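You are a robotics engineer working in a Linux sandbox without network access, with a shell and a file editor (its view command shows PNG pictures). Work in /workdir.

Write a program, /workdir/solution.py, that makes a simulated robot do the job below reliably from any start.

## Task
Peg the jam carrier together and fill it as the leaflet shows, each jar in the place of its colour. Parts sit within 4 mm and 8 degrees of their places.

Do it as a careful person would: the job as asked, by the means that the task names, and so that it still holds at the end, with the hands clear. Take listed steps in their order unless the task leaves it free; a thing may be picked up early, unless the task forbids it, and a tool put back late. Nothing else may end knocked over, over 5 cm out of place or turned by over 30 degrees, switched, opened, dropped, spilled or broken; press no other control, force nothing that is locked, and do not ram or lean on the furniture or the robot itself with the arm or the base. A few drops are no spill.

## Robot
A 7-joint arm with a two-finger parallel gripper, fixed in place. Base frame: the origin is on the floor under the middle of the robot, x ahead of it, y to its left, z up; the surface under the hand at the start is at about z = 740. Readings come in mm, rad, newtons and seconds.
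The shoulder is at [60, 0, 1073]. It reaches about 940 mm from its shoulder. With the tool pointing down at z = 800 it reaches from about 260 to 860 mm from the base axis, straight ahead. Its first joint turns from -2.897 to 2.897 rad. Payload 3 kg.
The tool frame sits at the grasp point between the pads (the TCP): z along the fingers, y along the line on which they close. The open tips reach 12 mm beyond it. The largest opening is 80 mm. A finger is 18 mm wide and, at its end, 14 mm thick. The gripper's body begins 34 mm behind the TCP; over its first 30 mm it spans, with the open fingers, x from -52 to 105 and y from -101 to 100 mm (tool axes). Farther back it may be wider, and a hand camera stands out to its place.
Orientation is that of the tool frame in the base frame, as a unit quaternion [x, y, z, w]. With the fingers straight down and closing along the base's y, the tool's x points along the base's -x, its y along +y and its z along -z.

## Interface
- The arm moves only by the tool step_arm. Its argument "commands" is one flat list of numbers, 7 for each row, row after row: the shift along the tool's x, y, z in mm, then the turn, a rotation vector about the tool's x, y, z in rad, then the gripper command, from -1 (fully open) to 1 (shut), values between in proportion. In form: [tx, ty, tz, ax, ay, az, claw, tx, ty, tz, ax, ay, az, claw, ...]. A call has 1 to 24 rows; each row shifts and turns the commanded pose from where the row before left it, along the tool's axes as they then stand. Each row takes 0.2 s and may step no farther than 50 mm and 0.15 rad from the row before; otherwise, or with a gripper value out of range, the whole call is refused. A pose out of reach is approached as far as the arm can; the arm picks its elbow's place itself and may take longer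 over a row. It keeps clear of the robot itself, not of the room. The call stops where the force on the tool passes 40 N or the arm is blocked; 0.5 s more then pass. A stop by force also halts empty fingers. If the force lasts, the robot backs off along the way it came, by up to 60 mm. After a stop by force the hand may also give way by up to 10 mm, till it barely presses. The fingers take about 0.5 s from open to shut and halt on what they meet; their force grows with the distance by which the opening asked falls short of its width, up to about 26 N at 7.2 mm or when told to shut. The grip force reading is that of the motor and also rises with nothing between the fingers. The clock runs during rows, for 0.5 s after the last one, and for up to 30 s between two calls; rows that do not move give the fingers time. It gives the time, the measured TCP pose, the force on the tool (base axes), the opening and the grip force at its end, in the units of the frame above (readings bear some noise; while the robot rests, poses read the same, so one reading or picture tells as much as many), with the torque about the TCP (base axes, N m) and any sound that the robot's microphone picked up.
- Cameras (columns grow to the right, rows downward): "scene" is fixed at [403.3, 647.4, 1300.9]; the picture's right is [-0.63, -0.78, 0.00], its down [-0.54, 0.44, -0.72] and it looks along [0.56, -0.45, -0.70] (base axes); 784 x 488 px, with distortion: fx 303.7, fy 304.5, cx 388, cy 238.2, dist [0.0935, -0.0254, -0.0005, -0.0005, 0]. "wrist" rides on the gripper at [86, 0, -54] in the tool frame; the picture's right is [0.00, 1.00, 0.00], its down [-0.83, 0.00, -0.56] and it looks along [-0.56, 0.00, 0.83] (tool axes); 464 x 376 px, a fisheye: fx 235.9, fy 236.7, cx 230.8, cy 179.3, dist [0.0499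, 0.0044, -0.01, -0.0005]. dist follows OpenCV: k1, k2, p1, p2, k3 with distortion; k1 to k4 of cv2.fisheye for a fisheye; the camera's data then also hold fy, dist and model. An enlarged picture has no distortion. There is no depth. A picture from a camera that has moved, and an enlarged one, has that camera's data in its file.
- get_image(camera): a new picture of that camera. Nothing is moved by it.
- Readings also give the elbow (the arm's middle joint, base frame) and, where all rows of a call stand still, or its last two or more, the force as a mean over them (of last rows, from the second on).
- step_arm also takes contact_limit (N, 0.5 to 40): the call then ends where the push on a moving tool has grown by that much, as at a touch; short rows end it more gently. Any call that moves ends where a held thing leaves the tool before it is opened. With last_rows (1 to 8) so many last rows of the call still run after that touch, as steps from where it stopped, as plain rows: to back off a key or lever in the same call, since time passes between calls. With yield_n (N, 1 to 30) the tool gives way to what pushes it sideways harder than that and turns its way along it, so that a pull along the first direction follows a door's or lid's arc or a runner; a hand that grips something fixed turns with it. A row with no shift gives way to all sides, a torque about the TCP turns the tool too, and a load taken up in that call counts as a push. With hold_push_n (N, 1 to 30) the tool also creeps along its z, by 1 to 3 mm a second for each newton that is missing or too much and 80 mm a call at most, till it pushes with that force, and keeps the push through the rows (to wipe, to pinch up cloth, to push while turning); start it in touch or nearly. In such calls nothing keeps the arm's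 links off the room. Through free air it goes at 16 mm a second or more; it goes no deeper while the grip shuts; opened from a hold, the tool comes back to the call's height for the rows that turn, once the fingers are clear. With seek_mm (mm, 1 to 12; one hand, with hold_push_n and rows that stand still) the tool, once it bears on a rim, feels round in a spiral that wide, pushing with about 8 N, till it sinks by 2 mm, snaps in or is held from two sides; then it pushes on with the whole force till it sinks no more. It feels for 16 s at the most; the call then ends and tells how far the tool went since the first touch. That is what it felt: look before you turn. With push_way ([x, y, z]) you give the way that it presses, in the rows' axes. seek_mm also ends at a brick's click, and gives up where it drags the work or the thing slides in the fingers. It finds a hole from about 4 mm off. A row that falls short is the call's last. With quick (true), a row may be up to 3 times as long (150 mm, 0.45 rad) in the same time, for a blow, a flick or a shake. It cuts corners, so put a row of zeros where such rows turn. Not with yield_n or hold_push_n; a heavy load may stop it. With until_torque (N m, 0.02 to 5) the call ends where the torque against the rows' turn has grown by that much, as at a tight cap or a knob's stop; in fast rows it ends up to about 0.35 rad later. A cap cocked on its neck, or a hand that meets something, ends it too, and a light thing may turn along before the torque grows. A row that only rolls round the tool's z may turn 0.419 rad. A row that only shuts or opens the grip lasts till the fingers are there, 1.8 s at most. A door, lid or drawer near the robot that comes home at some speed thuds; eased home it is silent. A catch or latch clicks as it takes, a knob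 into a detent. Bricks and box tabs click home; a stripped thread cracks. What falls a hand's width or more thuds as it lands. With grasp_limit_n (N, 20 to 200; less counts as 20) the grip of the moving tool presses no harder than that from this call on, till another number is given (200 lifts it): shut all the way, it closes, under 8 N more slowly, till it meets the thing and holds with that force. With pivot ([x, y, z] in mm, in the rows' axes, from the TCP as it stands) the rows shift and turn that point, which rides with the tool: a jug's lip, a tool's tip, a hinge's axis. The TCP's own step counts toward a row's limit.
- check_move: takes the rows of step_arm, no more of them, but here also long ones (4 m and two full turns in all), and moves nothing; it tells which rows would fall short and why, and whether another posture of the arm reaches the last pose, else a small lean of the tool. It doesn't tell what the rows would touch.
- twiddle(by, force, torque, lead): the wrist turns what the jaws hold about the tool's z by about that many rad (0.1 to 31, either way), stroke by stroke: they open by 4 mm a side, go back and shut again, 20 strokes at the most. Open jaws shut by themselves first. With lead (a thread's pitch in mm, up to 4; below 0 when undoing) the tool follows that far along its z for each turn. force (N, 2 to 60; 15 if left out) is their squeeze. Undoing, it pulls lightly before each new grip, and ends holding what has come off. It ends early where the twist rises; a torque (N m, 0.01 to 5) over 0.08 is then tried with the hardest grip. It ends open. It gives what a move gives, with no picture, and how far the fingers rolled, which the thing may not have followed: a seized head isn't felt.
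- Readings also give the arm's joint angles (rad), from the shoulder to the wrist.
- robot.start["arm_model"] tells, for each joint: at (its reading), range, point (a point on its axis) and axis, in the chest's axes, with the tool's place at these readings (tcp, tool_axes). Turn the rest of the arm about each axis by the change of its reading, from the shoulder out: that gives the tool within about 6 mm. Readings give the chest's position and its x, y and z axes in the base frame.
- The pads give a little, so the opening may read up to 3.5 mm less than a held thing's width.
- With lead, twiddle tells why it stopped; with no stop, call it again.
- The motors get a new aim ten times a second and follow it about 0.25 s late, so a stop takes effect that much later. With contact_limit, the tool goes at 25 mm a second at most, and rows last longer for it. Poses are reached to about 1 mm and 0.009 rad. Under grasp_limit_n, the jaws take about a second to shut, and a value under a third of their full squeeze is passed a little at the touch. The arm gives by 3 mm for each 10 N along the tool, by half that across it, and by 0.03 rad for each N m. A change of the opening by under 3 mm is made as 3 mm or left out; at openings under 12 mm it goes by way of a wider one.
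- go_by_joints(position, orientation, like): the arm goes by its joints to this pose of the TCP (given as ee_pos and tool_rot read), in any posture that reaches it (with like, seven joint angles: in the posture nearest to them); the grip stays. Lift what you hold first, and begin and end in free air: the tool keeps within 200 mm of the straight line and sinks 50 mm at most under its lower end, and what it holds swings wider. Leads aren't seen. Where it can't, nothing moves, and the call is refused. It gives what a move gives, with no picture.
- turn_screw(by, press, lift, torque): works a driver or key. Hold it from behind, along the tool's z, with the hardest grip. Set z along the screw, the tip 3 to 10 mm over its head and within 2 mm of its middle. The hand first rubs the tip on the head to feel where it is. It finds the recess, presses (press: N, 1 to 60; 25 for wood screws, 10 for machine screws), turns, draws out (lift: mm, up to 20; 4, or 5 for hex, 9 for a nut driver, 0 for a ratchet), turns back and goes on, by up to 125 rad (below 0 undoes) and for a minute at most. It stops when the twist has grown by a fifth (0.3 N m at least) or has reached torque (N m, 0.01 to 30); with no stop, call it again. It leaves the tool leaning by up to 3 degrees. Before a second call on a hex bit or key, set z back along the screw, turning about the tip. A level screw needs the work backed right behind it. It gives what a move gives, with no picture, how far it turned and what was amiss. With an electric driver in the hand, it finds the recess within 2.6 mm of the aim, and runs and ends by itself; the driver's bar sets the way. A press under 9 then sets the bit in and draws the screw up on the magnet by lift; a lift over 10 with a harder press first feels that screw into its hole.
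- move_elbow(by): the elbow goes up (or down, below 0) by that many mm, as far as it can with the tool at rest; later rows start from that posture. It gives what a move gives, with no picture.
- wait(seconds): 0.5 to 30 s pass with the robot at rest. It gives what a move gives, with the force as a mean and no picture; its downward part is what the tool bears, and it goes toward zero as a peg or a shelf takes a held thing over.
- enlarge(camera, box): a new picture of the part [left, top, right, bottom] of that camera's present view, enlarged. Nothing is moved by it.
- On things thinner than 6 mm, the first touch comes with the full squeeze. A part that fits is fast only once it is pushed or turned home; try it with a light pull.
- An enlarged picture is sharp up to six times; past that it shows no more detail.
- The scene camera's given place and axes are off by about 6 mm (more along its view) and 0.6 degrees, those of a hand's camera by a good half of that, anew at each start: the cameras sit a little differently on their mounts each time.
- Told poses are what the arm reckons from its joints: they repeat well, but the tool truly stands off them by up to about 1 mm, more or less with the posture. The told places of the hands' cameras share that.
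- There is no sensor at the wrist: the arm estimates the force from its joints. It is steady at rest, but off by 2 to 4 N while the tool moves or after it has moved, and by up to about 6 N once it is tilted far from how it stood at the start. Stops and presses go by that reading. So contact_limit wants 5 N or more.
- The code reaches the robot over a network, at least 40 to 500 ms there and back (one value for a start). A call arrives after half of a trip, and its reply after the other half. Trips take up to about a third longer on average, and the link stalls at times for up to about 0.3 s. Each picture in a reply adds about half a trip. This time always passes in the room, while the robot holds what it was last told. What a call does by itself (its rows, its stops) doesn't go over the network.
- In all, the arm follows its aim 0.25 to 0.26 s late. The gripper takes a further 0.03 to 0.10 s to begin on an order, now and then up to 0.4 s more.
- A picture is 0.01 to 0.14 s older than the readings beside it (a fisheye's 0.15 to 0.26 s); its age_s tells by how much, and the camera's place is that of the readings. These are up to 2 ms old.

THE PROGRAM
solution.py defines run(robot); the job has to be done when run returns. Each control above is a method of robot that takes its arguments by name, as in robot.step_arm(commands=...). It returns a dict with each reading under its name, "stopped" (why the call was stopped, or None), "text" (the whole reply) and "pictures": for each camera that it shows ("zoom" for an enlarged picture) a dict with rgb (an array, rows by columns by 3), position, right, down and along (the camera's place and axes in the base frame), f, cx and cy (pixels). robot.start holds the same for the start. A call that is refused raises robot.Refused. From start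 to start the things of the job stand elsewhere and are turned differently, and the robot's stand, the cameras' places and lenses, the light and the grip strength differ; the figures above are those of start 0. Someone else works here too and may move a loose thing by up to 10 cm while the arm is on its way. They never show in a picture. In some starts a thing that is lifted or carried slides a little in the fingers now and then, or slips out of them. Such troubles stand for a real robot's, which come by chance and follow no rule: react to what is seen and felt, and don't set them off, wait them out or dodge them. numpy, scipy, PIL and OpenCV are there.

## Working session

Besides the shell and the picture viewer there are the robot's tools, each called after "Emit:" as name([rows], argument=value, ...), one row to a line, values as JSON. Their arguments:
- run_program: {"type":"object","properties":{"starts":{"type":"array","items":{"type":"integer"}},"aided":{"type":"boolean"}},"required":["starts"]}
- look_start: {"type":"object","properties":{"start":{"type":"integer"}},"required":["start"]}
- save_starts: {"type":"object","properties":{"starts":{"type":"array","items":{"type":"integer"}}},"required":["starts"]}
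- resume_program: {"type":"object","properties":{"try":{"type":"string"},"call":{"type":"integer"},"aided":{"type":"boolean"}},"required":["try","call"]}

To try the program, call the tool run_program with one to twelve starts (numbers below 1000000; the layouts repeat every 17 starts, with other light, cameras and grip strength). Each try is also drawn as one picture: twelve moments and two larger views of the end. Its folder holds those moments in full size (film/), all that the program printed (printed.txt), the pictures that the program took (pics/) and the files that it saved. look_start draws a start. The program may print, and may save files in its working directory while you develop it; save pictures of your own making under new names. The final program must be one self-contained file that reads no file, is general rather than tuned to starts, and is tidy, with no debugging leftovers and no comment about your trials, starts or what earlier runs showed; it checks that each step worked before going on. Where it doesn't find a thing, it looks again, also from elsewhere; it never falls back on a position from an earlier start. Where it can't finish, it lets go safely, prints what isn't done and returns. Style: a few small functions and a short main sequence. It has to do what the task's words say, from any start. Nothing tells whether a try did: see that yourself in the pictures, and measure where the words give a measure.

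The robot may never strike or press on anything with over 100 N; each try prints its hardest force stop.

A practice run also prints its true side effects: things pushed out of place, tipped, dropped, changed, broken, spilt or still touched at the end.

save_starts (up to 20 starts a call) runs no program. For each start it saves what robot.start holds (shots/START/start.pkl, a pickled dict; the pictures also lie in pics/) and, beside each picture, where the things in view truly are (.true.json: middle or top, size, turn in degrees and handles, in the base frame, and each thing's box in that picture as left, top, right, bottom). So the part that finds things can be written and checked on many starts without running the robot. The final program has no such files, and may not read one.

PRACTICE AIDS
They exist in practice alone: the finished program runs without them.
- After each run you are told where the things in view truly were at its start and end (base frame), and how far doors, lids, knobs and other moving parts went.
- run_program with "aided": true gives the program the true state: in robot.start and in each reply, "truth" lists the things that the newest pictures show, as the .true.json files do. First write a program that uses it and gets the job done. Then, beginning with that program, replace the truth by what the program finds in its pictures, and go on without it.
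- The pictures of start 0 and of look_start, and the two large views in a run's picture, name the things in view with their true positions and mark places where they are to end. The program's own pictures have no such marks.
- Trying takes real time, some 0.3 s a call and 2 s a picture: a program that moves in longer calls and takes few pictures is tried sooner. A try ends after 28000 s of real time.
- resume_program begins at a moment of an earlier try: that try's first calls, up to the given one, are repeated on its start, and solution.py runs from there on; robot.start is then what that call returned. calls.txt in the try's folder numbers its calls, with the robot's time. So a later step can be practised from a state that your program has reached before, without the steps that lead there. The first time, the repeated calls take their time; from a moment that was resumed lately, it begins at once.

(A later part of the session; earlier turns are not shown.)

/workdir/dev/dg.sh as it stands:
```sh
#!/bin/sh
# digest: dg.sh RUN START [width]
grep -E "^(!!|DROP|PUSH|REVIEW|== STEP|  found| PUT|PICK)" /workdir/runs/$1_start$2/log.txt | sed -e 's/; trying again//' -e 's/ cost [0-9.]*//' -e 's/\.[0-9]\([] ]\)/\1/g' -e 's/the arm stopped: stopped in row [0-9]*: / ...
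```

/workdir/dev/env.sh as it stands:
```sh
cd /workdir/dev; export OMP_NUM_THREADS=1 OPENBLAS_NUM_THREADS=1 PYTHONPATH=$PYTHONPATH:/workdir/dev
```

```bash
cd /workdir/dev; for s in 1 3 5 8 10 12 14 16; do echo; echo "#### $s"; sh dg.sh 042 $s 900; done
```

```text
#### 1
0 make_room: PICK jar purple grip 0 at [623 165] call 30 | !! the jar is not where it was |   found [559 243 772] u1.00 | PICK jar purple grip 0 at [559 243] call 58 |  PUT at [339 680] | PICK trough  grip 1 at [699 295] call 83 |  PUT at [619 295] | 
1 jar: PICK jar red grip 0 at [807 -118] call 110 | DROP jar at [827 -131 801] call 127 | !! DEV DROP |   found [847 -101 772] u1.00 | PICK jar red grip 0 at [846 -101] call 151 | 
2 jar: PICK jar purple grip 3 at [908 112] call 185 | DROP jar at [892 139 801] call 202 | !! DEV DROP |   found [903 105 772] u1.00 | PICK jar purple grip 3 at [903 105] call 226 | 
3 jar: PICK jar orange grip 0 at [665 86] call 259 | DROP jar at [672 68 798] call 276 | !! DEV DROP |   found [655 86 767] u0.00 | PICK handle  grip 6 at [549 91] call 303 |  PUT at [760 -124] | PICK jar orange grip 6 at [654 86] call 330 |  PUT at [130 541] | PICK jar orange grip 0 at [130 540] call 359 | 
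4 peg: PICK peg  grip 1 at [481 366] call 395 | 
5 peg: PICK peg  grip 2 at [596 491] call 434 | 
6 jar: PICK jar red grip 5 at [930 -155] call 473 | DROP jar at [902 -185 788] call 489 | !! DEV DROP |   found [883 -217 772] u1.00 | PICK jar red grip 3 at [883 -216] call 513 | 
7 jar: PICK jar purple grip 0 at [341 680] call 546 | DROP jar at [327 693 791] call 563 | !! DEV DROP |   found [305 713 767] u0.00 | PICK jar purple grip 4 at [305 713] call 623 | 
8 jar: PICK jar orange grip 0 at [757 45] call 660 | DROP jar at [748 38 790] call 677 | !! DEV DROP |   found [748 66 767] u0.00 | PICK jar orange grip 6 at [748 65] call 701 | !! the held thing left the tool | !! I cannot find the jar | !! GAVE UP: I cannot find the jar | !! The carrier is pegged together and filled. | !! END real 1709 calls 816 | 

#### 3
0 make_room: PICK jar red grip 0 at [456 480] call 30 |  PUT at [-177 443] | PICK trough  grip 3 at [307 588] call 57 |  PUT at [347 548] | 
1 jar: PICK jar red grip 3 at [669 606] call 84 | 
2 jar: PICK jar purple grip 1 at [573 663] call 119 | DROP jar at [640 682 796] call 136 | !! DEV DROP |   found [676 680 772] u1.00 | !! I find no way to take the jar | REVIEW | !! GAVE UP: I find no way to take the jar | 
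3 jar: PICK jar orange grip 0 at [624 513] call 179 | DROP jar at [617 524 795] call 196 | !! DEV DROP |   found [650 504 769] u-0.04 | PICK jar orange grip 0 at [717 398] call 223 | DROP jar at [751 384 802] call 240 | !! GAVE UP: DEV DROP | 
4 peg: PICK peg  grip 1 at [163 524] call 248 | DROP peg at [147 526 784] call 265 | !! DEV DROP |   found [146 547 747] u0.00 | !! I find no way to take the peg | REVIEW | !! GAVE UP: I find no way to take the peg | 
5 peg: PICK peg  grip 1 at [168 614] call 314 | DROP peg at [165 565 778] call 331 | !! DEV DROP |   found [172 568 747] u0.00 | PICK peg  grip 30 at [172 568] call 355 |  PUT at [-153 573] | PICK peg  grip 19 at [-178 582] call 383 |  PUT at [-177 583] | PICK peg  grip 13 at [-177 582] call 412 |   found [509 488 747] u-0.00 | !! the peg does not stay in its place | REVIEW | PICK jar orange grip 8 at [650 504] call 513 |  PUT at [-225 552] | PICK peg  grip 7 at [508 488] call 540 | 
6 jar: PICK jar red grip 0 at [-177 443] call 580 | DROP jar at [-219 459 796] call 598 | !! DEV DROP |   found [-214 483 767] u0.00 | PICK jar orange grip 6 at [-214 582] call 662 |  PUT at [-215 654] | PICK jar red grip 6 at [-214 482] call 692 | 
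7 jar: PICK jar purple grip 5 at [813 466] call 730 | 
8 jar: PICK jar orange grip 0 at [-215 654] call 764 | !! The carrier is pegged together and filled. | !! END real 1777 calls 793 | 

#### 5
0 make_room: PICK jar red grip 0 at [599 32] call 33 |  PUT at [126 594] | PICK handle  grip 0 at [438 178] call 60 |  PUT at [756 -0] | PICK trough  grip 1 at [526 264] call 88 |  PUT at [546 244] | 
1 jar: PICK jar red grip 0 at [837 129] call 116 | DROP jar at [835 95 792] call 133 | !! DEV DROP |   found [852 133 767] u0.00 | PICK jar red grip 6 at [852 132] call 157 | 
2 jar: PICK jar purple grip 0 at [805 295] call 215 | !! the held thing left the tool |   found [832 310 772] u1.00 | PICK jar purple grip 1 at [833 310] call 247 | DROP jar at [805 288 799] call 264 | !! DEV DROP |   found [841 273 772] u1.00 | REVIEW | PICK jar purple grip 1 at [841 274] call 313 | 
3 jar: PICK jar orange grip 0 at [703 -40] call 344 | DROP jar at [743 -20 804] call 361 | !! DEV DROP | !! I cannot find the jar | REVIEW | !! GAVE UP: I cannot find the jar | 
4 peg: PICK peg  grip 12 at [643 318] call 551 | 
5 peg: PICK peg  grip 0 at [579 481] call 593 | DROP peg at [594 516 785] call 610 | !! DEV DROP |   found [598 432 748] u-0.01 | PICK peg  grip 6 at [542 414] call 637 | DROP peg at [512 441 784] call 656 | !! GAVE UP: DEV DROP | 
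6 jar: PICK jar red grip 0 at [126 593] call 664 | DROP jar at [118 542 791] call 681 | !! DEV DROP |   found [178 561 767] u0.00 | PICK jar red grip 7 at [178 561] call 705 | 
7 jar: PICK jar purple grip 5 at [948 22] call 741 | DROP jar at [940 7 805] call 758 | !! DEV DROP |   found [925 15 768] u0.00 | PICK jar orange grip 0 at [824 -7] call 786 | DROP jar at [800 -58 799] call 802 | !! GAVE UP: DEV DROP | 
8 jar: !! I find no other orange jar | !! GAVE UP: I find no other orange jar | !! The carrier is pegged together and filled. | !! END real 1888 calls 814 | 

#### 8
0 make_room: PICK peg  grip 13 at [424 362] call 31 |  PUT at [249 707] | PICK handle  grip 9 at [398 167] call 58 |  PUT at [529 532] | PICK trough  grip 1 at [574 272] call 87 |  PUT at [494 252] | 
1 jar: PICK jar red grip 0 at [596 73] call 114 | DROP jar at [608 43 790] call 131 | !! DEV DROP |   found [599 61 767] u0.00 | PICK jar red grip 9 at [600 61] call 155 |  PUT at [64 579] | PICK jar red grip 4 at [44 606] call 182 | 
2 jar: PICK jar purple grip 0 at [728 159] call 220 | DROP jar at [716 119 797] call 237 | !! DEV DROP |   found [718 160 767] u0.00 | PICK jar purple grip 6 at [718 159] call 261 | 
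3 jar: PICK jar orange grip 0 at [817 236] call 298 | DROP jar at [842 190 801] call 315 | !! DEV DROP |   found [823 212 767] u0.01 | PICK jar orange grip 6 at [824 212] call 339 |  PUT at [775 146] | PICK jar orange grip 0 at [776 146] call 369 | 
4 peg: PICK peg  grip 1 at [594 470] call 400 | DROP peg at [576 444 777] call 416 | !! DEV DROP |   found [562 446 747] u0.00 | PICK handle  grip 9 at [530 533] call 451 |  PUT at [740 252] | PICK peg  grip 13 at [466 506] call 483 | DROP peg at [490 529 777] call 499 | !! GAVE UP: DEV DROP | 
5 peg: PICK peg  grip 3 at [499 470] call 507 | DROP peg at [437 541 772] call 524 | !! DEV DROP |   found [424 310 747] u-0.00 |   found [713 468 791] u1.00 | PICK peg  grip 7 at [713 468] call 612 | !! the fingers missed the peg | REVIEW | PICK peg  grip 25 at [718 467] call 643 | !! GAVE UP: the fingers missed the peg | 
6 jar: PICK jar red grip 0 at [739 -84] call 658 | !! the held thing left the tool |   found [741 -83 772] u1.00 | PICK jar red grip 0 at [742 -83] call 691 | 
7 jar: PICK jar purple grip 4 at [922 -4] call 723 | DROP jar at [889 -27 806] call 740 | !! DEV DROP |   found [840 -86 767] u0.00 | PICK jar purple grip 4 at [839 -87] call 782 | 
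8 jar: PICK jar orange grip 0 at [708 22] call 817 | DROP jar at [718 61 803] call 833 | !! DEV DROP |   found [727 41 767] u0.00 | PICK jar orange grip 4 at [728 41] call 856 | !! The carrier is pegged together and filled. | !! END real 2175 calls 891 | 

#### 10
0 make_room: 
1 jar: PICK jar red grip 0 at [696 300] call 31 | DROP jar at [685 288 795] call 48 | !! DEV DROP |   found [670 277 772] u1.00 | !! I cannot find the jar | REVIEW |   found [681 283 767] u0.00 | PICK jar orange grip 0 at [640 231] call 261 | DROP jar at [610 256 801] call 279 | !! GAVE UP: DEV DROP | 
2 jar: PICK jar purple grip 0 at [714 52] call 288 | DROP jar at [689 99 806] call 306 | !! DEV DROP |   found [670 80 767] u0.00 | PICK jar purple grip 0 at [618 -28] call 351 | DROP jar at [638 -96 801] call 367 | !! GAVE UP: DEV DROP | 
3 jar: PICK jar orange grip 1 at [843 225] call 374 | DROP jar at [826 232 794] call 391 | !! DEV DROP |   found [834 190 772] u1.00 | PICK jar orange grip 0 at [834 190] call 415 | 
4 peg: PICK peg  grip 1 at [332 322] call 450 | DROP peg at [295 361 780] call 466 | !! DEV DROP |   found [295 387 747] u0.00 | PICK peg  grip 1 at [293 478] call 493 | DROP peg at [262 454 779] call 510 | !! GAVE UP: DEV DROP | 
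5 peg: PICK peg  grip 1 at [368 573] call 518 | DROP peg at [317 529 779] call 535 | !! DEV DROP |   found [343 561 747] u0.00 | PICK peg  grip 1 at [391 654] call 562 | DROP peg at [328 700 782] call 578 | !! GAVE UP: DEV DROP | 
6 jar: PICK jar red grip 0 at [574 132] call 586 | DROP jar at [554 127 800] call 604 | !! DEV DROP |   found [538 105 767] u0.00 | PICK jar red grip 4 at [539 104] call 628 | 
7 jar: PICK jar purple grip 6 at [670 80] call 666 | 
8 jar:   found [582 247 767] u0.00 | !! I find no other orange jar | !! GAVE UP: I find no other orange jar | !! The carrier is pegged together and filled. | !! END real 1885 calls 735 | 

#### 12
0 make_room: 
1 jar: PICK jar red grip 0 at [590 376] call 46 | DROP jar at [522 382 802] call 63 | !! DEV DROP |   found [499 394 767] u0.00 | PICK jar red grip 8 at [499 394] call 87 |  PUT at [602 473] | PICK jar red grip 4 at [618 445] call 113 | 
2 jar: PICK jar purple grip 0 at [499 175] call 146 | DROP jar at [500 187 803] call 163 | !! DEV DROP |   found [477 153 772] u1.00 | PICK jar purple grip 0 at [477 153] call 187 | 
3 jar: PICK jar orange grip 0 at [739 172] call 222 | DROP jar at [707 201 804] call 239 | !! DEV DROP |   found [708 180 767] u-0.00 | PICK jar orange grip 0 at [674 68] call 284 | DROP jar at [718 74 796] call 300 | !! GAVE UP: DEV DROP | 
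4 peg: PICK peg  grip 13 at [429 573] call 308 | DROP peg at [487 542 779] call 324 | !! DEV DROP |   found [489 555 747] u0.00 | PICK peg  grip 30 at [490 555] call 348 | !! the fingers missed the peg | REVIEW | PICK peg  grip 30 at [489 555] call 374 | !! GAVE UP: the fingers missed the peg | 
5 peg: PICK peg  grip 3 at [362 612] call 390 | DROP peg at [380 635 775] call 407 | !! DEV DROP |   found [384 638 747] u0.00 | PICK peg  grip 30 at [385 639] call 431 |  PUT at [536 432] | PICK jar purple grip 0 at [622 211] call 462 | DROP jar at [604 232 805] call 478 | !! GAVE UP: DEV DROP | 
6 jar: PICK jar red grip 0 at [443 106] call 486 | DROP jar at [427 103 789] call 503 | !! DEV DROP |   found [520 43 767] u0.00 | PICK jar red grip 6 at [520 43] call 526 | 
7 jar: !! I find no other purple jar | !! GAVE UP: I find no other purple jar | 
8 jar: PICK jar orange grip 8 at [707 179] call 574 |  PUT at [529 16] | PICK jar orange grip 4 at [554 -5] call 601 | !! The carrier is pegged together and filled. | !! END real 2020 calls 634 | 

#### 14
0 make_room: 
1 jar: PICK jar red grip 0 at [728 289] call 31 | DROP jar at [732 310 798] call 49 | !! DEV DROP |   found [718 342 768] u0.00 | PICK jar orange grip 0 at [593 376] call 121 | DROP jar at [629 430 793] call 139 | !! GAVE UP: DEV DROP | 
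2 jar: PICK jar purple grip 0 at [822 72] call 147 | DROP jar at [808 51 789] call 164 | !! DEV DROP |   found [801 67 767] u0.00 | PICK jar purple grip 7 at [801 67] call 188 | 
3 jar: PICK jar orange grip 0 at [690 140] call 221 | DROP jar at [687 109 796] call 238 | !! DEV DROP |   found [732 92 768] u0.01 | PICK jar orange grip 7 at [732 92] call 289 | 
4 peg: PICK peg  grip 1 at [290 287] call 329 | DROP peg at [290 278 781] call 346 | !! DEV DROP |   found [298 277 747] u0.00 | PICK peg  grip 30 at [296 276] call 388 |  PUT at [728 63] | PICK peg  grip 19 at [729 38] call 416 |  PUT at [730 37] | PICK peg  grip 1 at [730 38] call 445 | 
5 peg: PICK peg  grip 2 at [553 498] call 505 | 
6 jar: PICK jar red grip 8 at [718 342] call 544 |  PUT at [775 251] | PICK jar red grip 4 at [761 223] call 570 | 
7 jar: PICK jar purple grip 1 at [871 -20] call 612 | DROP jar at [837 0 801] call 630 | !! DEV DROP |   found [818 9 767] u0.00 | PICK jar purple grip 4 at [818 8] call 655 | 
8 jar: !! I find no other orange jar | !! GAVE UP: I find no other orange jar | !! The carrier is pegged together and filled. | !! END real 1809 calls 701 | 

#### 16
0 make_room: PICK handle  grip 0 at [555 -7] call 30 | !! the held thing left the tool |   found [556 -7 746] u1.00 | PICK handle  grip 0 at [556 -6] call 63 |  PUT at [202 578] | PICK trough  grip 1 at [552 198] call 92 |  PUT at [552 158] | 
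1 jar: PICK jar red grip 0 at [754 185] call 120 | DROP jar at [757 241 789] call 137 | !! DEV DROP |   found [753 218 767] u0.00 | PICK jar purple grip 1 at [851 147] call 164 | DROP jar at [872 154 791] call 181 | !! GAVE UP: DEV DROP | 
2 jar: PICK jar purple grip 2 at [881 -184] call 189 | !! the jar is not where it was |   found [808 -157 772] u1.00 | PICK jar purple grip 0 at [808 -157] call 217 | DROP jar at [791 -158 787] call 234 | !! DEV DROP |   found [775 -171 769] u-0.00 | REVIEW | PICK jar purple grip 4 at [775 -171] call 273 | 
3 jar: PICK jar orange grip 0 at [760 49] call 307 | DROP jar at [811 57 804] call 323 | !! DEV DROP |   found [774 62 767] u-0.00 | PICK jar orange grip 0 at [838 -34] call 350 | DROP jar at [855 -18 794] call 367 | !! GAVE UP: DEV DROP | 
4 peg: PICK peg  grip 1 at [672 239] call 374 | 
5 peg: PICK peg  grip 3 at [693 301] call 413 | DROP peg at [691 301 780] call 430 | !! DEV DROP |   found [636 297 747] u0.00 | PICK peg  grip 30 at [637 296] call 453 |  PUT at [746 -34] | PICK peg  grip 19 at [729 -50] call 480 |  PUT at [762 -156] | PICK peg  grip 3 at [762 -155] call 508 | 
6 jar: PICK jar orange grip 8 at [773 62] call 550 |  PUT at [769 -123] | PICK jar red grip 7 at [753 219] call 576 | 
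7 jar: !! I find no other purple jar | !! GAVE UP: I find no other purple jar | 
8 jar: PICK jar orange grip 4 at [767 -158] call 628 | !! The carrier is pegged together and filled. | !! END real 1749 calls 660 | 
```

```bash
cd /workdir/runs; awk '/== STEP 4/,/== STEP 5/' 042_start12/log.txt | cut -c1-220 | head -90
```

```text
== STEP 4 peg call 304 real 834 clock 564
  look peg  [0.3 -0.8 0.0 0.0 -0.0 -2.8] 0.81 #36
PICK peg  grip 13 cost 0.6 at [429.0 573.9] call 308
  hover 0.89 [0.4 0.3 2.5] #37 
  width 14.8
DROP peg at [487.0 542.1 779.6] call 324
!! DEV DROP; trying again
REFIND peg
  likely chg [490.4 554.9 7.0]u-0.0 [490.3 555.0 7.0]u-0.0 [499.7 550.8 7.0]u0.0 [484.5 556.9 7.0]u-0.0 #38
  examine 0.77 [489.8 555.3 747.0] u0.00 #39 3 call 345
  found [489.8 555.3 747.0] u0.00
  look peg  [0.9 0.0 0.7 -0.0 -0.8 0.0] 0.77 #40
PICK peg  grip 30 cost 5.0 at [490.7 555.5] call 348
  stop: stopped in row 7: the force on the tool changed by as much as was asked; the commanded pos [-1.1 -1.2 -0.9] call 357
!! the fingers missed the peg; trying again
REVIEW
  look trough  [0.5 0.0 0.0 0.0 -0.0 -0.0] 0.79 #41
  look peg  [1.1 0.1 0.0 0.0 0.0 -0.4] 0.93 #42
  look peg  [-0.3 0.0 -0.1 0.0 0.2 0.0] 0.82 #43
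  look peg  [0.1 0.0 -0.2 0.0 0.1 0.0] 0.80 #44
PICK peg  grip 30 cost 5.0 at [489.1 555.9] call 374
  stop: stopped in row 7: the force on the tool changed by as much as was asked; the commanded pos [-0.1 0.6 -0.2] call 383
!! GAVE UP: the fingers missed the peg
== STEP 5 peg call 387 real 1192 clock 754
```

```bash
cd /workdir/runs; awk '/== STEP 5/,/== STEP 6/' 042_start8/log.txt | cut -c1-220 | head -90; cat ../dev/hooks.py | head -150
```

```text
== STEP 5 peg call 503 real 1565 clock 909
  look peg  [-0.9 0.4 0.0 -0.0 -0.0 -1.4] 0.95 #64
PICK peg  grip 3 cost 1.6 at [499.5 470.8] call 507
  hover 0.98 [0.2 -0.5 0.2] #65 
  width 14.8
DROP peg at [437.1 541.5 772.7] call 524
!! DEV DROP; trying again
REFIND peg
  likely chg [460.9 539.1 26.1]u1.0 #66
  examine 0.20 [460.5 538.8 766.1] u1.00 #67 3 call 545
  likely chg [437.1 479.0 26.5]u1.0 [513.2 481.8 26.0]u1.0 [458.8 541.6 26.1]u1.0 #68
  examine 0.91 [421.5 462.1 766.5] u1.00 #69 3 call 554
  examine 0.07 [514.8 483.2 766.1] u1.00 #70 3 call 563
  likely 3 [429.8 316.2 7.0]u0.0 [497.8 530.8 7.0]u-0.0 [441.0 507.5 7.0]u0.2 [497.2 529.6 7.2]u-0.0 #71
  examine 0.84 [431.2 322.5 754.5] u-0.00 #72 3 call 581
  found [424.8 310.8 747.2] u-0.00
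  look peg  [-3.7 -0.0 -4.1 0.0 5.0 -0.0] 0.34 #73
REFIND peg
  likely chg [546.9 477.2 26.1]u1.0 [712.6 467.9 51.1]u1.0 #74
  examine 0.25 [546.1 481.6 765.2] u0.93 #75 3 call 600
  examine 0.59 [713.3 468.1 791.1] u1.00 #76 3 call 609
  found [713.3 468.1 791.1] u1.00
PICK peg  grip 7 cost 2.7 at [713.3 468.1] call 612
  stop: stopped in row 7: the force on the tool changed by as much as was asked; the commanded pos [1.1 1.4 1.1] call 621
!! the fingers missed the peg; trying again
REVIEW
  look trough  [-0.1 0.3 0.0 -0.0 0.0 0.0] 0.81 #77
  look handle  [1.1 0.4 -0.0 -0.0 0.0 -0.1] 0.80 #78
  look peg  [-0.2 -0.0 -0.2 -0.0 0.1 -0.0] 0.81 #79
  look peg  [1.2 0.6 0.0 -0.0 -0.0 -1.9] 0.94 #80
  look peg  [-1.0 0.4 0.0 -0.0 0.0 -6.6] 0.68 #81
  look peg  [-2.3 0.1 -0.0 -0.0 0.0 -3.2] 0.65 #82
PICK peg  grip 25 cost 4.3 at [718.5 467.3] call 643
  stop: stopped in row 7: the force on the tool changed by as much as was asked; the commanded pos [-0.5 -0.4 -1.4] call 651
!! GAVE UP: the fingers missed the peg
== STEP 6 jar call 655 real 1836 clock 1142

# ---- DEV ONLY: logging
G=globals(); T0=time.time(); CELL=[None]; NC=[0]; KINDS={k.name:k for k in (TROUGHS,BOARDS,JARS,HANDLES,RACKS,BLOCKS,LEAFLETS,SHORTS,LONGS,PEGS)}
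LAST={}
import builtins
def log(*a): builtins.print(*a,file=open('log.txt','a'))
def print(*a,**k): log('!!',*a); sys.exc_info()[0] in (None,Trouble) or traceback.print_exc(file=open('trace.txt','a')); builtins.print(LAST.get('n'),*a,flush=True)
def f1(a): return '['+' '.join('%.1f'%x for x in a)+']'
def hook(name,before=None,after=None):
    f=G[name]
    def g(*a,**k):
        s=before(*a,**k) if before else None
        r=f(*a,**k)
        if after: after(s,r,*a,**k)
        return r
    G[name]=g
def _fit(s,r,shape,place,views,*a,**k): LAST['v']=views[0]; LAST['fit']=r[1]
hook('fit',None,_fit)
def _refit(s,r,*a,**k): LAST['s']=r[1]; LAST['p']=r[0]
hook('refit',None,_refit)
def _confirm(s,r,cell,thing,views,*a):
    if len(views)==1: log('  look',thing.kind.name,thing.colour,f1(rel(s,LAST['p'])),'%.2f'%LAST['s'],'#%d'%draw(views[0],[(thing.shape,LAST['p'])],'look'))
hook('confirm',lambda c,t,*a:t.pose,_confirm)
hook('pick',lambda c,t,p:log('PICK',t.kind.name,t.colour,'grip',[*(g is p.grip for g in t.kind.grips),True].index(True),'cost %.1f'%p.cost,'at',f1(t.middle[:2]),'call',NC[0]))
def _grasped(s,r,cell,t,g): log('  hover %.2f'%LAST['fit'],f1(rel(s,t.pose)[[0,1,5]]),'#%d'%draw(LAST['v'],[(t.shape,t.pose)],'hover'),'\n  width %.1f'%cell.arm.width)
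hook('grasp',lambda c,t,g:t.pose,_grasped)
hook('review',lambda c:log('REVIEW'))
hook('put_down',lambda c,p:log(' PUT at',f1(p[:2,3])))
def _wh2(cell,v,free=None):
    dump(cell,v); r=_WH(cell,v,free)
    LAST['hand']='hand %s %.2f'%(f1(rel(cell.grip,cell.pinch.pose)),LAST['s'])
    if sys._getframe(1).f_code.co_name!='watch': log('  ',LAST['hand'],'#%d'%draw(v,[(cell.held.shape,LAST['p'])],'hand'))
    return r
def dump(cell,v,**extra):
    pickle.dump(dict(**extra,view={k:x for k,x in v.__dict__.items() if k not in('tones','hand')},width=cell.arm.width,grip=cell.grip,pinch=cell.pinch and cell.pinch.pose,
        things=[(t.kind.name,t.pose,t.colour,t.lost) for t in cell.things],held=cell.things.index(cell.held) if cell.held else None,seated=list(LAST.get('seated',[])),truth=LAST.get('truth')),open('v%03d.pkl'%_n[0],'wb'))
_WH=watch_hand; watch_hand=_wh2
_W=watch
def watch(cell,*a):
    old=cell.carrier.pose; LAST['hand']=''
    try: v=_W(cell,*a)
    except Trouble: log('  carrier %.2f'%LAST['s'],'#%d'%draw(LAST['v'],[(cell.carrier.shape,old)],'bad')); raise
    h=cell.held; r=cell.arm.reading
    log('  ',LAST['hand'],'car',f1(rel(old,cell.carrier.pose)[[0,1,5]]),'%.2f'%LAST['s'],'at',f1(rel(cell.carrier.pose@LAST['seat'],h.pose)) if h else '','F',f1(r['wrist_force']),'#%d'%draw(v,[(cell.carrier.shape,cell.carrier.pose)]+([(h.shape,h.pose)] if h else []),'watch'))
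    if LAST.get('truth'): log('      ',truth_line(cell))
    return v
hook('insert',lambda c,seat,*a:LAST.update(seat=seat))
hook('back_out',lambda c:log('  BACK',len(c.trail)))
def _rs(s,r,kind,home,views,bl):
    if len(views)==1: log('  seated',f1(rel(home,r[0])[:3]),'%.2f'%r[1],'#%d'%draw(views[0],[(kind.shape,r[0])],'seated'))
    else: LAST.setdefault('insp',[]).append('%s(%.2f)'%(f1(rel(home,r[0])[:3]),r[1])); LAST['V']=views
hook('refit_seated',None,_rs)
def _lp(s,r,c,t,ch):
    v=ch.views[0]; n=draw(v,[(t.shape,p) for p in r[:3]],'likely')
    if v.changes is not None:
        cv2.imwrite('chg_%03d.jpg'%n,np.hstack([v.rgb[...,::-1],np.uint8(np.dstack([v.changes*255]*3))]))
        pickle.dump(dict(new=v.rgb,old=[o.rgb for o in c.before.views]),open('chg_%03d.pkl'%n,'wb'))
    log('  likely','chg' if v.changes is not None else len(ch.views),*[f1(apply(p,t.shape.middle)-TABLE*Z)+'u%.1f'%p[2,2] for p in r[:4]],'#%d'%n)
hook('likely_places',None,_lp)
def _settle(s,r,shape,g,views,bl): LAST['ex']=max(LAST.get('ex') or (r,views),(r,views),key=lambda e:e[0][1])
hook('settle',None,_settle)
def _ex(s,r,c,t,places):
    if LAST.get('ex'): (p,sc),views=LAST['ex']; log('  examine %.2f'%sc,f1(apply(p,t.shape.middle)),'u%.2f'%p[2,2],'#%d'%draw(views[0],[(t.shape,p)],'examine'),len(views),'call',NC[0])
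hook('examine',lambda *a:LAST.update(ex=None),_ex)
hook('refind',lambda c,t:log('REFIND',t.kind.name),lambda s,r,c,t:log('  found',f1(t.middle),'u%.2f'%t.pose[2,2]))
hook('choose_site',None,lambda s,r,c:log('site',f1(rel(c.carrier.pose,r.pose))))
hook('survey',None,lambda s,r,c:log('survey',c.sweeps,[t.kind.name[:3]+t.colour[:1]+'?'*t.lost for t in c.things[7:]],'mount',f1(rel(pose(),c.arm.mount.pose))))
_F=Arm.follow
def _follow(self,*a,**k):
    r=_F(self,*a,**k)
    if r: log('  stop:',r[:90],f1(self.reading['wrist_force']),'call',NC[0])
    return r
Arm.follow=_follow
def save(cell,tag):
    a=cell.arm; cur={k:v for k,v in a.__dict__.items() if k not in('robot','kinematics','reading','lens')}; cur['mount']=a.mount.pose
    pickle.dump(dict(arm=cur,things=[(t.kind.name,t.pose,t.colour,t.lost) for t in cell.things],site=cell.site.pose if cell.site else None,
        rest={k:v for k,v in cell.__dict__.items() if k in('facing','sweeps','outline')},seated=list(LAST.get('seated',[])),call=NC[0],n=tag,
        clock=a.reading['clock'],start=LAST['start0']),open(f'state{tag}.pkl','wb'))
def find_state(start):
    import glob
    best=None
    for f in sorted(glob.glob('/workdir/runs/*/state*.pkl')):
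        d=pickle.load(open(f,'rb')); e=norm(d['arm']['aim'][:3,3]-start['ee_pos'])+abs(d.get('clock',start['clock']+.5)-start['clock'])
        if e<3 and (best is None or e<=best[0]+1e-6): best=(e,f,d)
    _,f,d=best; log('RESUME',f)
    d.setdefault('n',int(f.split('state')[-1][:-4]))
    if 'start' not in d: d['start']=pickle.load(open('/workdir/shots/%s/start.pkl'%f.split('_start')[1].split('/')[0].split('_')[0],'rb'))
    return d
def _survey(cell):
    d=LAST.get('resume')
    if not d: return _S(cell)
    a=cell.arm; a.reading=LAST['now']
    for k,v in d['arm'].items():
        if k=='mount': a.mount.pose=v
        else: setattr(a,k,v)
    for n,p,c,l in d['things']:
        t=Thing(KINDS[n],p); t.colour,t.lost=c,l; cell.things.append(t)
    cell.carrier=cell.things[0]; cell.__dict__.update(d['rest'])
    if d['site'] is not None: cell.site=Thing(TROUGHS,d['site'],FINISHED)
    LAST['seated']=list(d['seated'])
    for n,seat in d['seated']: restore(cell,KINDS[n],seat)
def restore(cell,kind,seat): cell.seated.append((kind,seat)); cell.carrier.shape=joined([(cell.carrier.shape,pose()),(kind.shape,seat)])
_S=survey; survey=_survey
_P=persist
def persist(cell,step,*a):
    n=LAST['n']=LAST.get('n',-1)+1
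    if LAST.get('resume') and n<LAST['resume']['n']: return
    if n>=LAST.get('stop',99): raise SystemExit
    save(cell,n); log('== STEP',n,a[0].name if a and isinstance(a[0],Kind) else step.__name__,'call',NC[0],'real %d'%(time.time()-T0),'clock %d'%cell.arm.reading['clock'])
    r=_P(cell,step,*a)
    if a and isinstance(a[0],Kind): LAST.setdefault('seated',[]).append((a[0].name,cell.seated[-1][1]))
    return r
def truth_line(cell):
    T=LAST.get('truth') or []; tr=[t for t in T if t['name']=='carrier trough']
    if not tr: return ''
    P=on_table(*tr[0]['centre'][:2],rad(tr[0]['yaw'])); C=cell.carrier.pose
    if P[:3,0]@C[:3,0]<0: P=P@ENDS[1]
    out='TRUE car '+f1(rel(C,P)[[0,1,5]])+' t%d'%tr[0]['tilt']; P=pose(P[:3,3],C[:3,:3])
    for t in T:
        q=apply(inv(P),t['centre'])
        if t is not tr[0] and abs(q[0])<170 and abs(q[1])<70 and ('jar' not in t['name']):
            out+=' %s%s y%d t%d'%(t['name'][:3],f1(q),(t['yaw']-np.degrees(bearing(C[:3,0]))+45)%90-45,t['tilt']) if not(t['name'].endswith('divider') or t['name']=='peg' and q[2]<60) or LAST['n']<16 else ''
    return out
hook('inspect',None,lambda s,r,c:log('INSPECT',*LAST['insp'],'#',[draw(v,[],'end') for v in LAST['V']]))
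class Counting:
    def __init__(s,r):
        s.r=r; s.start=r.start; s.Refused=r.Refused
        if r.start['clock']>0:
            d=LAST['resume']=find_state(r.start); LAST['now']=r.start; s.start=d['start']; s.start['pictures']['wrist']['rgb']=np.zeros((376,464,3),np.uint8); s.start['pictures']['scene']['rgb']=np.zeros((488,784,3),np.uint8); NC[0]=d['call']
        LAST['start0']=dict(s.start,pictures={k:dict(v,rgb=None) for k,v in s.start['pictures'].items()})
    def __getattr__(s,n):
        f=getattr(s.r,n)
        def g(**k):
            if time.time()-T0>LAST.get('cap',6000): print('TIME CAP'); raise SystemExit
            r=f(**k); NC[0]+=1
            if n=='enlarge' and k['camera']=='wrist': LAST['truth']=r.get('truth')
            return r
        return g
_RUN=run
def run(robot):
    try: _RUN(Counting(robot))
    except SystemExit: pass
    except Exception as e: traceback.print_exc(file=open('trace.txt','w')); print('EXC',repr(e)[:150],[f.name for f in traceback.extract_tb(e.__traceback__)][-7:])
    print('END real %d'%(time.time()-T0),'calls',NC[0])
```

```bash
cd /workdir/dev; cat p1_geom.py | sed -n 1,400p
```

```text
"""Pegs the jam carrier together and fills it, in the order of the leaflet.

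Parts are found and measured by fitting their edges in pictures of the wrist camera.
Lengths are in mm, angles in rad; a pose is a 4 x 4 matrix in the base frame.
"""
from collections import namedtuple
from contextlib import suppress
from itertools import product
from types import SimpleNamespace

import cv2
import numpy as np
from scipy.ndimage import gaussian_filter1d
from scipy.spatial import ConvexHull, KDTree
from scipy.spatial.transform import Rotation

TABLE = 740.0
X, Y, Z = np.eye(3)
rad = np.radians
inv = np.linalg.inv
norm = np.linalg.norm


# ---------------------------------------------------------------- poses

def pose(place=(0, 0, 0), axes=np.eye(3)):
    matrix = np.eye(4)
    matrix[:3, :3], matrix[:3, 3] = axes, place
    return matrix


def shift(x=0.0, y=0.0, z=0.0):
    return pose((x, y, z))


def turn(vector):
    return pose(axes=Rotation.from_rotvec(vector).as_matrix())


DOWN = pose(axes=np.diag([-1.0, 1.0, -1.0]))
QUARTER = turn(Z * np.pi / 2)


def on_table(x, y, yaw=0.0):
    return shift(x, y, TABLE) @ turn(Z * yaw)


def spins(count):
    return [turn(Z * 2 * np.pi * k / count) for k in range(count)]


def apply(matrix, points):
    return np.asarray(points, float) @ matrix[:3, :3].T + matrix[:3, 3]


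def unit(vectors):
    return vectors / (norm(vectors, axis=-1, keepdims=True) + 1e-12)


def rotvec(matrix):
    return Rotation.from_matrix(matrix[:3, :3]).as_rotvec()


def wrap(angle):
    return (angle + np.pi) % (2 * np.pi) - np.pi


def bearing(vector):
    return np.arctan2(vector[1], vector[0])


def heading(angle):
    return np.array([np.cos(angle), np.sin(angle), 0.0])


def blend(a, b, share):
    """The pose that lies that share of the way from a to b."""
    axes = (a @ turn(rotvec(inv(a) @ b) * share))[:3, :3]
    return pose(a[:3, 3] + (b - a)[:3, 3] * share, axes)


# ---------------------------------------------------------------- shapes

def loft(axis, start, first, end, second):
    """A convex piece between two rectangles (low, high, low, high) that lie across an axis."""
    return np.array([np.insert([rect[i], rect[j]], axis, level)
                     for level, rect in ((start, np.float64(first)), (end, np.float64(second)))
                     for i, j in ((0, 2), (1, 2), (1, 3), (0, 3))])


def box(x0, x1, y0, y1, z0, z1):
    return loft(2, z0, (x0, x1, y0, y1), z1, (x0, x1, y0, y1))


def mirrored(pieces, axis):
    return pieces + [piece * (1 - 2 * np.eye(3)[axis]) for piece in pieces]


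def tongue(start, y, half, z):
    """A chamfered tenon with a peg hole, as on the trough and at the ends of the handle."""
    low, high, top = y - half, y + half, z + 12
    return [box(start, 114.5, low, high, z, top), box(130.5, 142.5, low, high, z, top),
            box(114.5, 130.5, low, y - 4.5, z, top), box(114.5, 130.5, y + 4.5, high, z, top),
            loft(0, 142.5, (low, high, z, top), 146, (low + 2, high - 2, z + 1.8, top - 1.8))]


class Shape:
    """A union of convex pieces, with points along its edges and over its faces; a slender one knows its long axis."""
    EDGES = ((0, 1), (1, 2), (2, 3), (3, 0), (4, 5), (5, 6), (6, 7), (7, 4),
             (0, 4), (1, 5), (2, 6), (3, 7))
    FACES = np.array([(0, 1, 2, 3), (4, 5, 6, 7), (0, 1, 5, 4), (1, 2, 6, 5), (2, 3, 7, 6), (3, 0, 4, 7)])

    def __init__(self, pieces, step=3.0, mesh=5.0, samples=None):
        self.pieces = np.array(pieces)
        self.corners = self.pieces.reshape(-1, 3)
        self.bounds = np.array([self.corners.min(0), self.corners.max(0)])
        self.middle, size = self.bounds.mean(0), np.ptp(self.bounds, axis=0)
        self.lengthwise = 1.0 * (size > 3.8 * np.median(size))
        self.radius = norm(self.corners - self.middle, axis=1).max()
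        faces = self.pieces[:, self.FACES]
        normals = unit(np.cross(faces[:, :, 2] - faces[:, :, 0], faces[:, :, 3] - faces[:, :, 1]))
        outward = faces.mean(2) - self.pieces.mean(1)[:, None]
        self.normals = normals * np.sign((normals * outward).sum(-1))[..., None]
        self.offsets = (self.normals * faces.mean(2)).sum(-1)
        self.points, self.tangents, self.skin = samples or (*self.edge_points(step), self.face_points(mesh))

    def edge_points(self, step):
        points, tangents = [], []
        for piece, (i, j) in product(self.pieces, self.EDGES):
            length = norm(piece[j] - piece[i])
            count = int(min(length, 20 + length / 3) / step + 0.4)
            points += [piece[i] + (piece[j] - piece[i]) * (k + 0.5) / count for k in range(count)]
            tangents += [unit(piece[j] - piece[i])] * count
        points, tangents = np.array(points), np.array(tangents)
        across = unit(np.cross(tangents, (0.31, 0.57, 0.76)))
        angles = (np.arange(24)[:, None, None] + 0.37) * np.pi / 12
        ring = points + 0.2 * (across * np.cos(angles) + np.cross(tangents, across) * np.sin(angles))
        solid = (self.depth(ring) < 0).sum(0)
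        real = (solid != 12) & (solid < 23)
        return points[real], tangents[real]

    def face_points(self, mesh):
        points = []
        for a, b, c, d in self.pieces[:, self.FACES].reshape(-1, 4, 3):
            u = np.linspace(0, 1, int(norm(b - a) / mesh) + 2)[:, None, None]
            v = np.linspace(0, 1, int(norm(d - a) / mesh) + 2)[None, :, None]
            points += list(((a + (b - a) * u) * (1 - v) + (d + (c - d) * u) * v).reshape(-1, 3))
        points = np.array(points)[self.depth(np.array(points)) > -1]
        return points[np.unique(np.round(points / (0.6 * mesh)), axis=0, return_index=True)[1]]

    def edges(self, eye):
        """The points that may show as edges from an eye, and their directions."""
        return self.points, self.tangents

    def heights(self, points):
        flat = points @ self.normals.reshape(-1, 3).T
        return flat.reshape(points.shape[:-1] + self.offsets.shape) - self.offsets

    def depth(self, points):
        """How far, at least, points lie outside the shape; below zero inside."""
        return self.heights(points).max(-1).min(-1)

    def hides(self, points, eye):
        """Whether the shape lies between each point and the eye."""
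        near = self.heights(points) + 0.05
        slope = self.heights(eye) + 0.05 - near
        cut = -near / np.where(abs(slope) < 1e-9, 1e-9, slope)
        enter = np.where(slope <= -1e-9, cut, 0).max(-1)
        leave = np.where(slope > -1e-9, cut, 1).min(-1)
        return (np.maximum(enter, 0) < np.minimum(leave, 1)).any(-1)


def joined(members):
    """One shape made of several (shape, pose) pairs."""
    pieces, *samples = map(np.concatenate, zip(*[
        (apply(place, shape.pieces), apply(place, shape.points), shape.tangents @ place[:3, :3].T,
         apply(place, shape.skin)) for shape, place in members]))
    return Shape(pieces, samples=samples)


def trough_shape():
    quarter = tongue(102, 45, 13, 12) + [box(38.6, 102, 67, 71, 24, 60)]
    side = mirrored(quarter, 0) + [box(-102, 102, 71, 77, 0, 60), box(-31.4, 31.4, 67, 71, 24, 60)]
    return Shape(mirrored(side, 1) + [box(-102, 102, -71, 71, 12, 24)])


def board_shape():
    strips = [(-77, 77, 0, 11.4), (-31.4, 31.4, 11.4, 24.6), (58.6, 77, 11.4, 24.6), (-77, -58.6, 11.4, 24.6),
              (-77, 77, 24.6, 60), (-21, 21, 100, 131.4), (11.6, 21, 131.4, 144.6),
              (-21, -11.6, 131.4, 144.6), (-21, 21, 144.6, 162)]
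    return Shape([box(-6, 6, *strip) for strip in strips] + [loft(2, 60, (-6, 6, -40, 40), 100, (-6, 6, -21, 21))])


class Jar(Shape):
    """Eight-sided to keep clear of; round to look at, with a lid's two rims, a soft foot and straight sides."""
    RIM = np.array([heading(angle) for angle in np.arange(96) * np.pi / 48])
    SIDE = [(27.2, z) for z in np.arange(7, 45, 2.0)] + [(25.1, z) for z in np.arange(55, 65, 2.0)]

    def __init__(self):
        super().__init__([apply(turn(Z * (k + 0.5) * np.pi / 4), box(-r, r, -0.414 * r, 0.414 * r, low, high))
                          for r, low, high in ((25, 0, 52), (22.9, 52, 65.8)) for k in range(4)])
        self.points, self.tangents = self.edges(1e4 * (X + Z))

    def edges(self, eye):
        rim, around, ring = self.RIM, np.cross(Z, self.RIM), self.RIM * 23.3 + 4.4 * Z
        outward = unit(np.cross(around, ring - eye))
        foot = ring + 4 * outward * np.sign((outward * (rim - Z)).sum(1))[:, None]
        sides = [heading(bearing(eye) + way * np.arccos(r / max(r, norm(eye[:2])))) * r + z * Z
                 for r, z in self.SIDE for way in (1, -1)]
        return (np.vstack([rim * 25 + 66 * Z, rim * 25.1 + 53.5 * Z, foot, sides]),
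                np.vstack([around, around, around, [Z] * len(sides)]))


class Slat(Shape):
    """Thin along x; seen edge-on, its far edges do not count, as they would only double the near ones."""

    def edges(self, eye):
        seen = ~self.hides(self.points * (Y + Z), eye * (Y + Z)) if abs(eye[0]) < 10 else slice(None)
        return self.points[seen], self.tangents[seen]


TROUGH = trough_shape()
BOARD = board_shape()
JAR = Jar()
HANDLE = Shape(mirrored(tongue(0, 0, 11, 0), 0), 2.0)
SHORT = Slat(mirrored([box(-3, 3, 3.5, 70.4, 18, 36)], 1) + [box(-3, 3, -70.4, 70.4, 0, 18)], 2.0)
LONG = Slat(mirrored([box(-3, 3, 38.5, 101, 0, 18)], 1)
            + [box(-3, 3, -31.5, 31.5, 0, 18), box(-3, 3, -101, 101, 18, 36)], 2.0)
PEG = Shape([box(-7, 7, -7, 7, 22.4, 52.1), box(-7.2, 7.2, -3.9, 3.9, 6, 22.4),
             loft(2, 0, (-4.8, 4.8, -2.1, 2.1), 6, (-7.2, 7.2, -3.9, 3.9))], 1.5, 4.0)
TABLETOP = Shape([box(-651, 651, -358, 358, -30, 0)], 5.0, 200.0)
RACK = Shape([box(-104, 104, -110, 110, 0, 16)], 3.0, 10.0)
BLOCK = Shape([box(-62, 62, -44, 44, 0, 26)], 3.0, 8.0)
LEAFLET = Shape([loft(2, 0, (-210, 210, 0, 192), 266, (-210, 210, 152, 155))], 4.0, 14.0)
PALM = Shape([box(-21, 21, -101, 101, -105, -34)], 20.0, 20.0)
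HAND = Shape([*PALM.pieces, box(-32, 32, -32, 32, -110, -84),
              box(-52, -20, -18, 18, -85, -43), box(73, 112, -16, 16, -86, -46),
              loft(0, 30, (-7, 7, -106, -90), 85, (-7, 7, -84, -68)),
              box(-46, 46, -46, 90, -135, -105), box(-56, 56, -56, 56, -290, -135)], 20.0, 20.0)
FINGER = Shape([box(-9, 9, 0, 14, -10, 11), loft(2, -10, (-10, 10, 3, 16), -22, (-10.5, 10.5, 12, 27)),
                box(-10.5, 10.5, 12, 27, -34, -22)], 3.0, 20.0)


def hand_parts(tool, opening):
    """The shapes and poses of the gripper's body and fingers."""
    return [(HAND, tool)] + [(FINGER, tool @ turn(Z * side) @ shift(y=opening / 2)) for side in (0, np.pi)]


# ---------------------------------------------------------------- parts and the leaflet's steps

def pinch(x, z, lean=0, flip=0):
    """A grip that closes along y, the hand leaning toward +x; unflipped, its camera is toward -x."""
    return shift(x, 0, z) @ turn(Y * rad(lean)) @ DOWN @ turn(Z * np.pi * flip)


def edge_pinch(half, z, lean, flip=0):
    """A leaning pinch whose fingers end just short of the far face of a part so thick."""
    return pinch(9 * np.cos(rad(lean)) + 11 * np.sin(rad(lean)) - half + 1.3, z, lean, flip)


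def low_pinch(x, floor, lean, flip=0):
    """A leaning pinch whose fingers end just above a level."""
    return pinch(x, floor + 9 * abs(np.sin(rad(lean))) + 11 * np.cos(rad(lean)) + 1.5, lean, flip)


def tipped(shape, axis):
    """How a shape lies on the table after a quarter turn about one of its level axes."""
    over = turn(axis * np.pi / 2)
    return shift(*-apply(over, shape.middle)[:2], -apply(over, shape.corners)[:, 2].min()) @ over


def righting_grips(half):
    """Grips by which a divider that lies flat is stood on its end, and from there on its foot."""
    flat = pose((0, 0, 18), np.column_stack([Y, Z, X]))
    return ([Grip(flat @ low_pinch(half - 20, -3, lean, flip), 36, 4) for lean, flip in product((0, 25, 35), FLIPS)]
            + [Grip(QUARTER @ pinch(half - 16, 25, 45), 6, 4)])


def around(size, first=X, second=Y):
    return [shift(*size * way) for way in (first, -first, second, -second)]


class Grip(namedtuple("Grip", "pose width cost gape", defaults=[13.0])):
    """The tool's pose in a part's frame, the part's width there, a drawback, and how much wider the fingers open."""

    @property
    def opening(self):
        return self.width + self.gape


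FLIPS = (0, 1)


class Kind:
    """What a sort of thing looks like and how it is handled.

    Turns leave it looking the same; rests are its ways to lie on the table, the handiest first;
    the route is the poses, relative to its seat, through which it goes in;
    probes are the small offsets with which it feels for an opening that it has missed;
    play is how far, along each axis, it can lie off its seat.
    """

    def __init__(self, name, shape, turns=2, tips=(), grips=(), route=(), probes=(), play=(0.5, 0.5, 8)):
        self.name, self.shape, self.grips = name, shape, grips
        self.route, self.probes, self.play = [*route, pose()], probes, np.array(play)
        self.turns, self.rests = spins(turns), [pose()] + [tipped(shape, axis) for axis in tips]


TROUGHS = Kind(
    "trough", TROUGH, turns=1,
    grips=[Grip(shift(y=y) @ pinch(0, 40, 0, flip), 10, 0) for y, flip in product((-72, 72), FLIPS)])
BOARDS = Kind(
    "end board", BOARD, tips=[Y],
    grips=[Grip(pinch(0, 151), 42, 0), Grip(edge_pinch(6, 148, 45, 1), 42, 4), Grip(edge_pinch(6, 148, 68), 42, 5),
           Grip(edge_pinch(6, 112, 90), 42, 6)],
    route=[shift(48, 0, 176), shift(48, 0, 0.4), shift(30, 0, 0.4)], play=(8, 0.5, 0.5),
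    probes=[shift(z=-1), shift(y=2), shift(y=-2), shift(z=1.5)])
PEGS = Kind(
    "peg", PEG, tips=[X, Y],
    grips=[Grip(spin @ edge_pinch(7.3, 39 + 4 * (lean == 41), lean, flip), 14.6, lean / 40 + 0.4 * (1 - flip))
           for spin in spins(4)[:2] for lean, flip in [*product((0, 20, 30, 41, 90), FLIPS), (55, 0), (68, 0)]]
    + [Grip(spin @ pinch(0, 39, lean), 20, 3) for spin, lean in product(spins(8)[1:4:2], (20, 35, 50))],
    route=[shift(20, 0, 90), shift(20, 0, 26), shift(0.5, 0, 25), shift(z=13)], probes=around(2.2))
SHORTS = Kind(
    "short divider", SHORT, tips=[X, Y],
    grips=[Grip(QUARTER @ pinch(53, 29, 0, flip), 6, flip / 2) for flip in FLIPS] + righting_grips(70.4),
    route=[shift(z=150), shift(z=39), shift(z=24)], probes=around(1))
LONGS = Kind(
    "long divider", LONG, tips=[X, Y], grips=[Grip(QUARTER @ pinch(22, 29), 6, 0)] + righting_grips(101),
    route=[shift(z=150) @ turn(Z * 0.5), shift(z=41) @ turn(Z * 0.4), shift(z=39), shift(z=21.5), shift(z=8)],
    probes=around(0.8, Y, X) + [shift(y=y) for y in (1.5, -1.5, 0.4, -0.4)])
JARS = Kind(
    "jar", JAR, turns=24, tips=[Y],
    grips=[Grip(pinch(0, 54 if lean else 51, lean), 54, abs(lean) / 15) for lean in (0, 15, -15, 30, -30, 45, -45, 60)]
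    + [Grip(shift(8) @ pinch(0, 30, 90, flip), 54, 5) for flip in FLIPS],
    route=[shift(z=100), shift(z=40)], probes=around(3.5), play=(8, 8, 0.5))
HANDLES = Kind(
    "handle", HANDLE, tips=[X],
    grips=[Grip(low_pinch(130, 0.6, 7, 1), 22, 0)]
    + [Grip(low_pinch(x, 0.6, lean, flip), 22, lean / 30) for x in (70, 0)
       for lean, flip in ((0, 0), (0, 1), (15, 0), (30, 0), (45, 0))]
    + [Grip(shift(z=6) @ turn(X * -np.pi / 2) @ low_pinch(x, -7, lean), 12, 3)
       for x, lean in product((0, 70), (0, 25))],
    route=[shift(272, 0, 45), shift(265), shift(248), shift(140), shift(49), shift(19)], play=(8, 0.5, 0.5),
    probes=[shift(70, 0, 6) @ turn(axis / 60) @ shift(-70, 0, -6) for axis in (Y, -Y, Z, -Z, 2 * Y, -2 * Y)])
RACKS, BLOCKS, LEAFLETS = Kind("rack", RACK), Kind("peg block", BLOCK), Kind("leaflet", LEAFLET)
LOOSE = (PEGS, JARS, HANDLES)
RACKED = [(kind, shift(x, 0, 5)) for kind, x in
          ((BOARDS, -83.5), (BOARDS, -41.5), (SHORTS, 2), (SHORTS, 42), (LONGS, 82))]
FULL_RACK = joined([(RACK, pose())] + [(kind.shape, slot) for kind, slot in RACKED])

# Each step is a kind of part, its colour, and the ways in which it may sit in the trough's frame.
ENDS = spins(2)
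STEPS = ([(BOARDS, "", [end @ shift(108)]) for end in ENDS[::-1]]
         + [(PEGS, "", [end @ shift(122.5, y, 2.6)]) for end in ENDS for y in (-45, 45)]
         + [(SHORTS, "", [shift(x, 0, 24) @ end for end in ENDS]) for x in (-35, 35)]
         + [(LONGS, "", [shift(z=24) @ QUARTER @ end for end in ENDS])]
         + [(JARS, colour, [shift(x, y, 24) @ spin for spin in JARS.turns])
            for colour, x in (("red", -70), ("purple", 70), ("orange", 0)) for y in (35, -35)]
         + [(HANDLES, "", [end @ shift(z=132) for end in ENDS])]
         + [(PEGS, "", [end @ shift(122.5, 0, 122.3)]) for end in ENDS])
FINISHED = joined([(TROUGH, pose())] + [(kind.shape, seats[0]) for kind, _, seats in STEPS])
FOOTING = Shape([box(-164, 164, -79, 79, 0, 60)], 50.0, 50.0)
ELBOW_ROOM = Shape([*FOOTING.pieces, box(-220, 220, -64, 64, 30, 90), box(-265, 265, -64, 64, 46, 90),
                    box(-180, 180, -148, 148, 64, 200)], 50.0, 10.0)


class Thing:
    def __init__(self, kind, place, shape=None):
        self.kind, self.pose, self.shape = kind, place, shape or kind.shape
        self.colour, self.lost = "", False

    @property
    def middle(self):
        return apply(self.pose, self.shape.middle)
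```

```bash
cd /workdir/dev; . ./env.sh; python3 m.py 042_start12 38 39 40 44 2>&1 | tail -3; cat m.py; sed -n '355,358p;381,384p' ../runs/042_start12/calls.txt | cut -c1-400
```

```text
import cv2,numpy as np,sys
run=sys.argv[1]; ns=sys.argv[2:]; cols=min(3,len(ns)) if len(ns)!=4 else 2; s=480 if len(ns)>2 else 690
ims=[cv2.resize(cv2.imread(f'/workdir/runs/{run}/dbg_{int(n):03d}.jpg'),(s,s),interpolation=cv2.INTER_AREA) for n in ns]
while len(ims)%cols: ims.append(ims[0]*0)
cv2.imwrite('/tmp/a.jpg',np.vstack([np.hstack(ims[i:i+cols]) for i in range(0,len(ims),cols)]))
355 675.6 s wait
356 675.9 s enlarge
357 679.1 s step_arm
358 680.1 s step_arm
381 738.2 s wait
382 738.5 s enlarge
383 741.8 s step_arm
384 742.7 s step_arm
```

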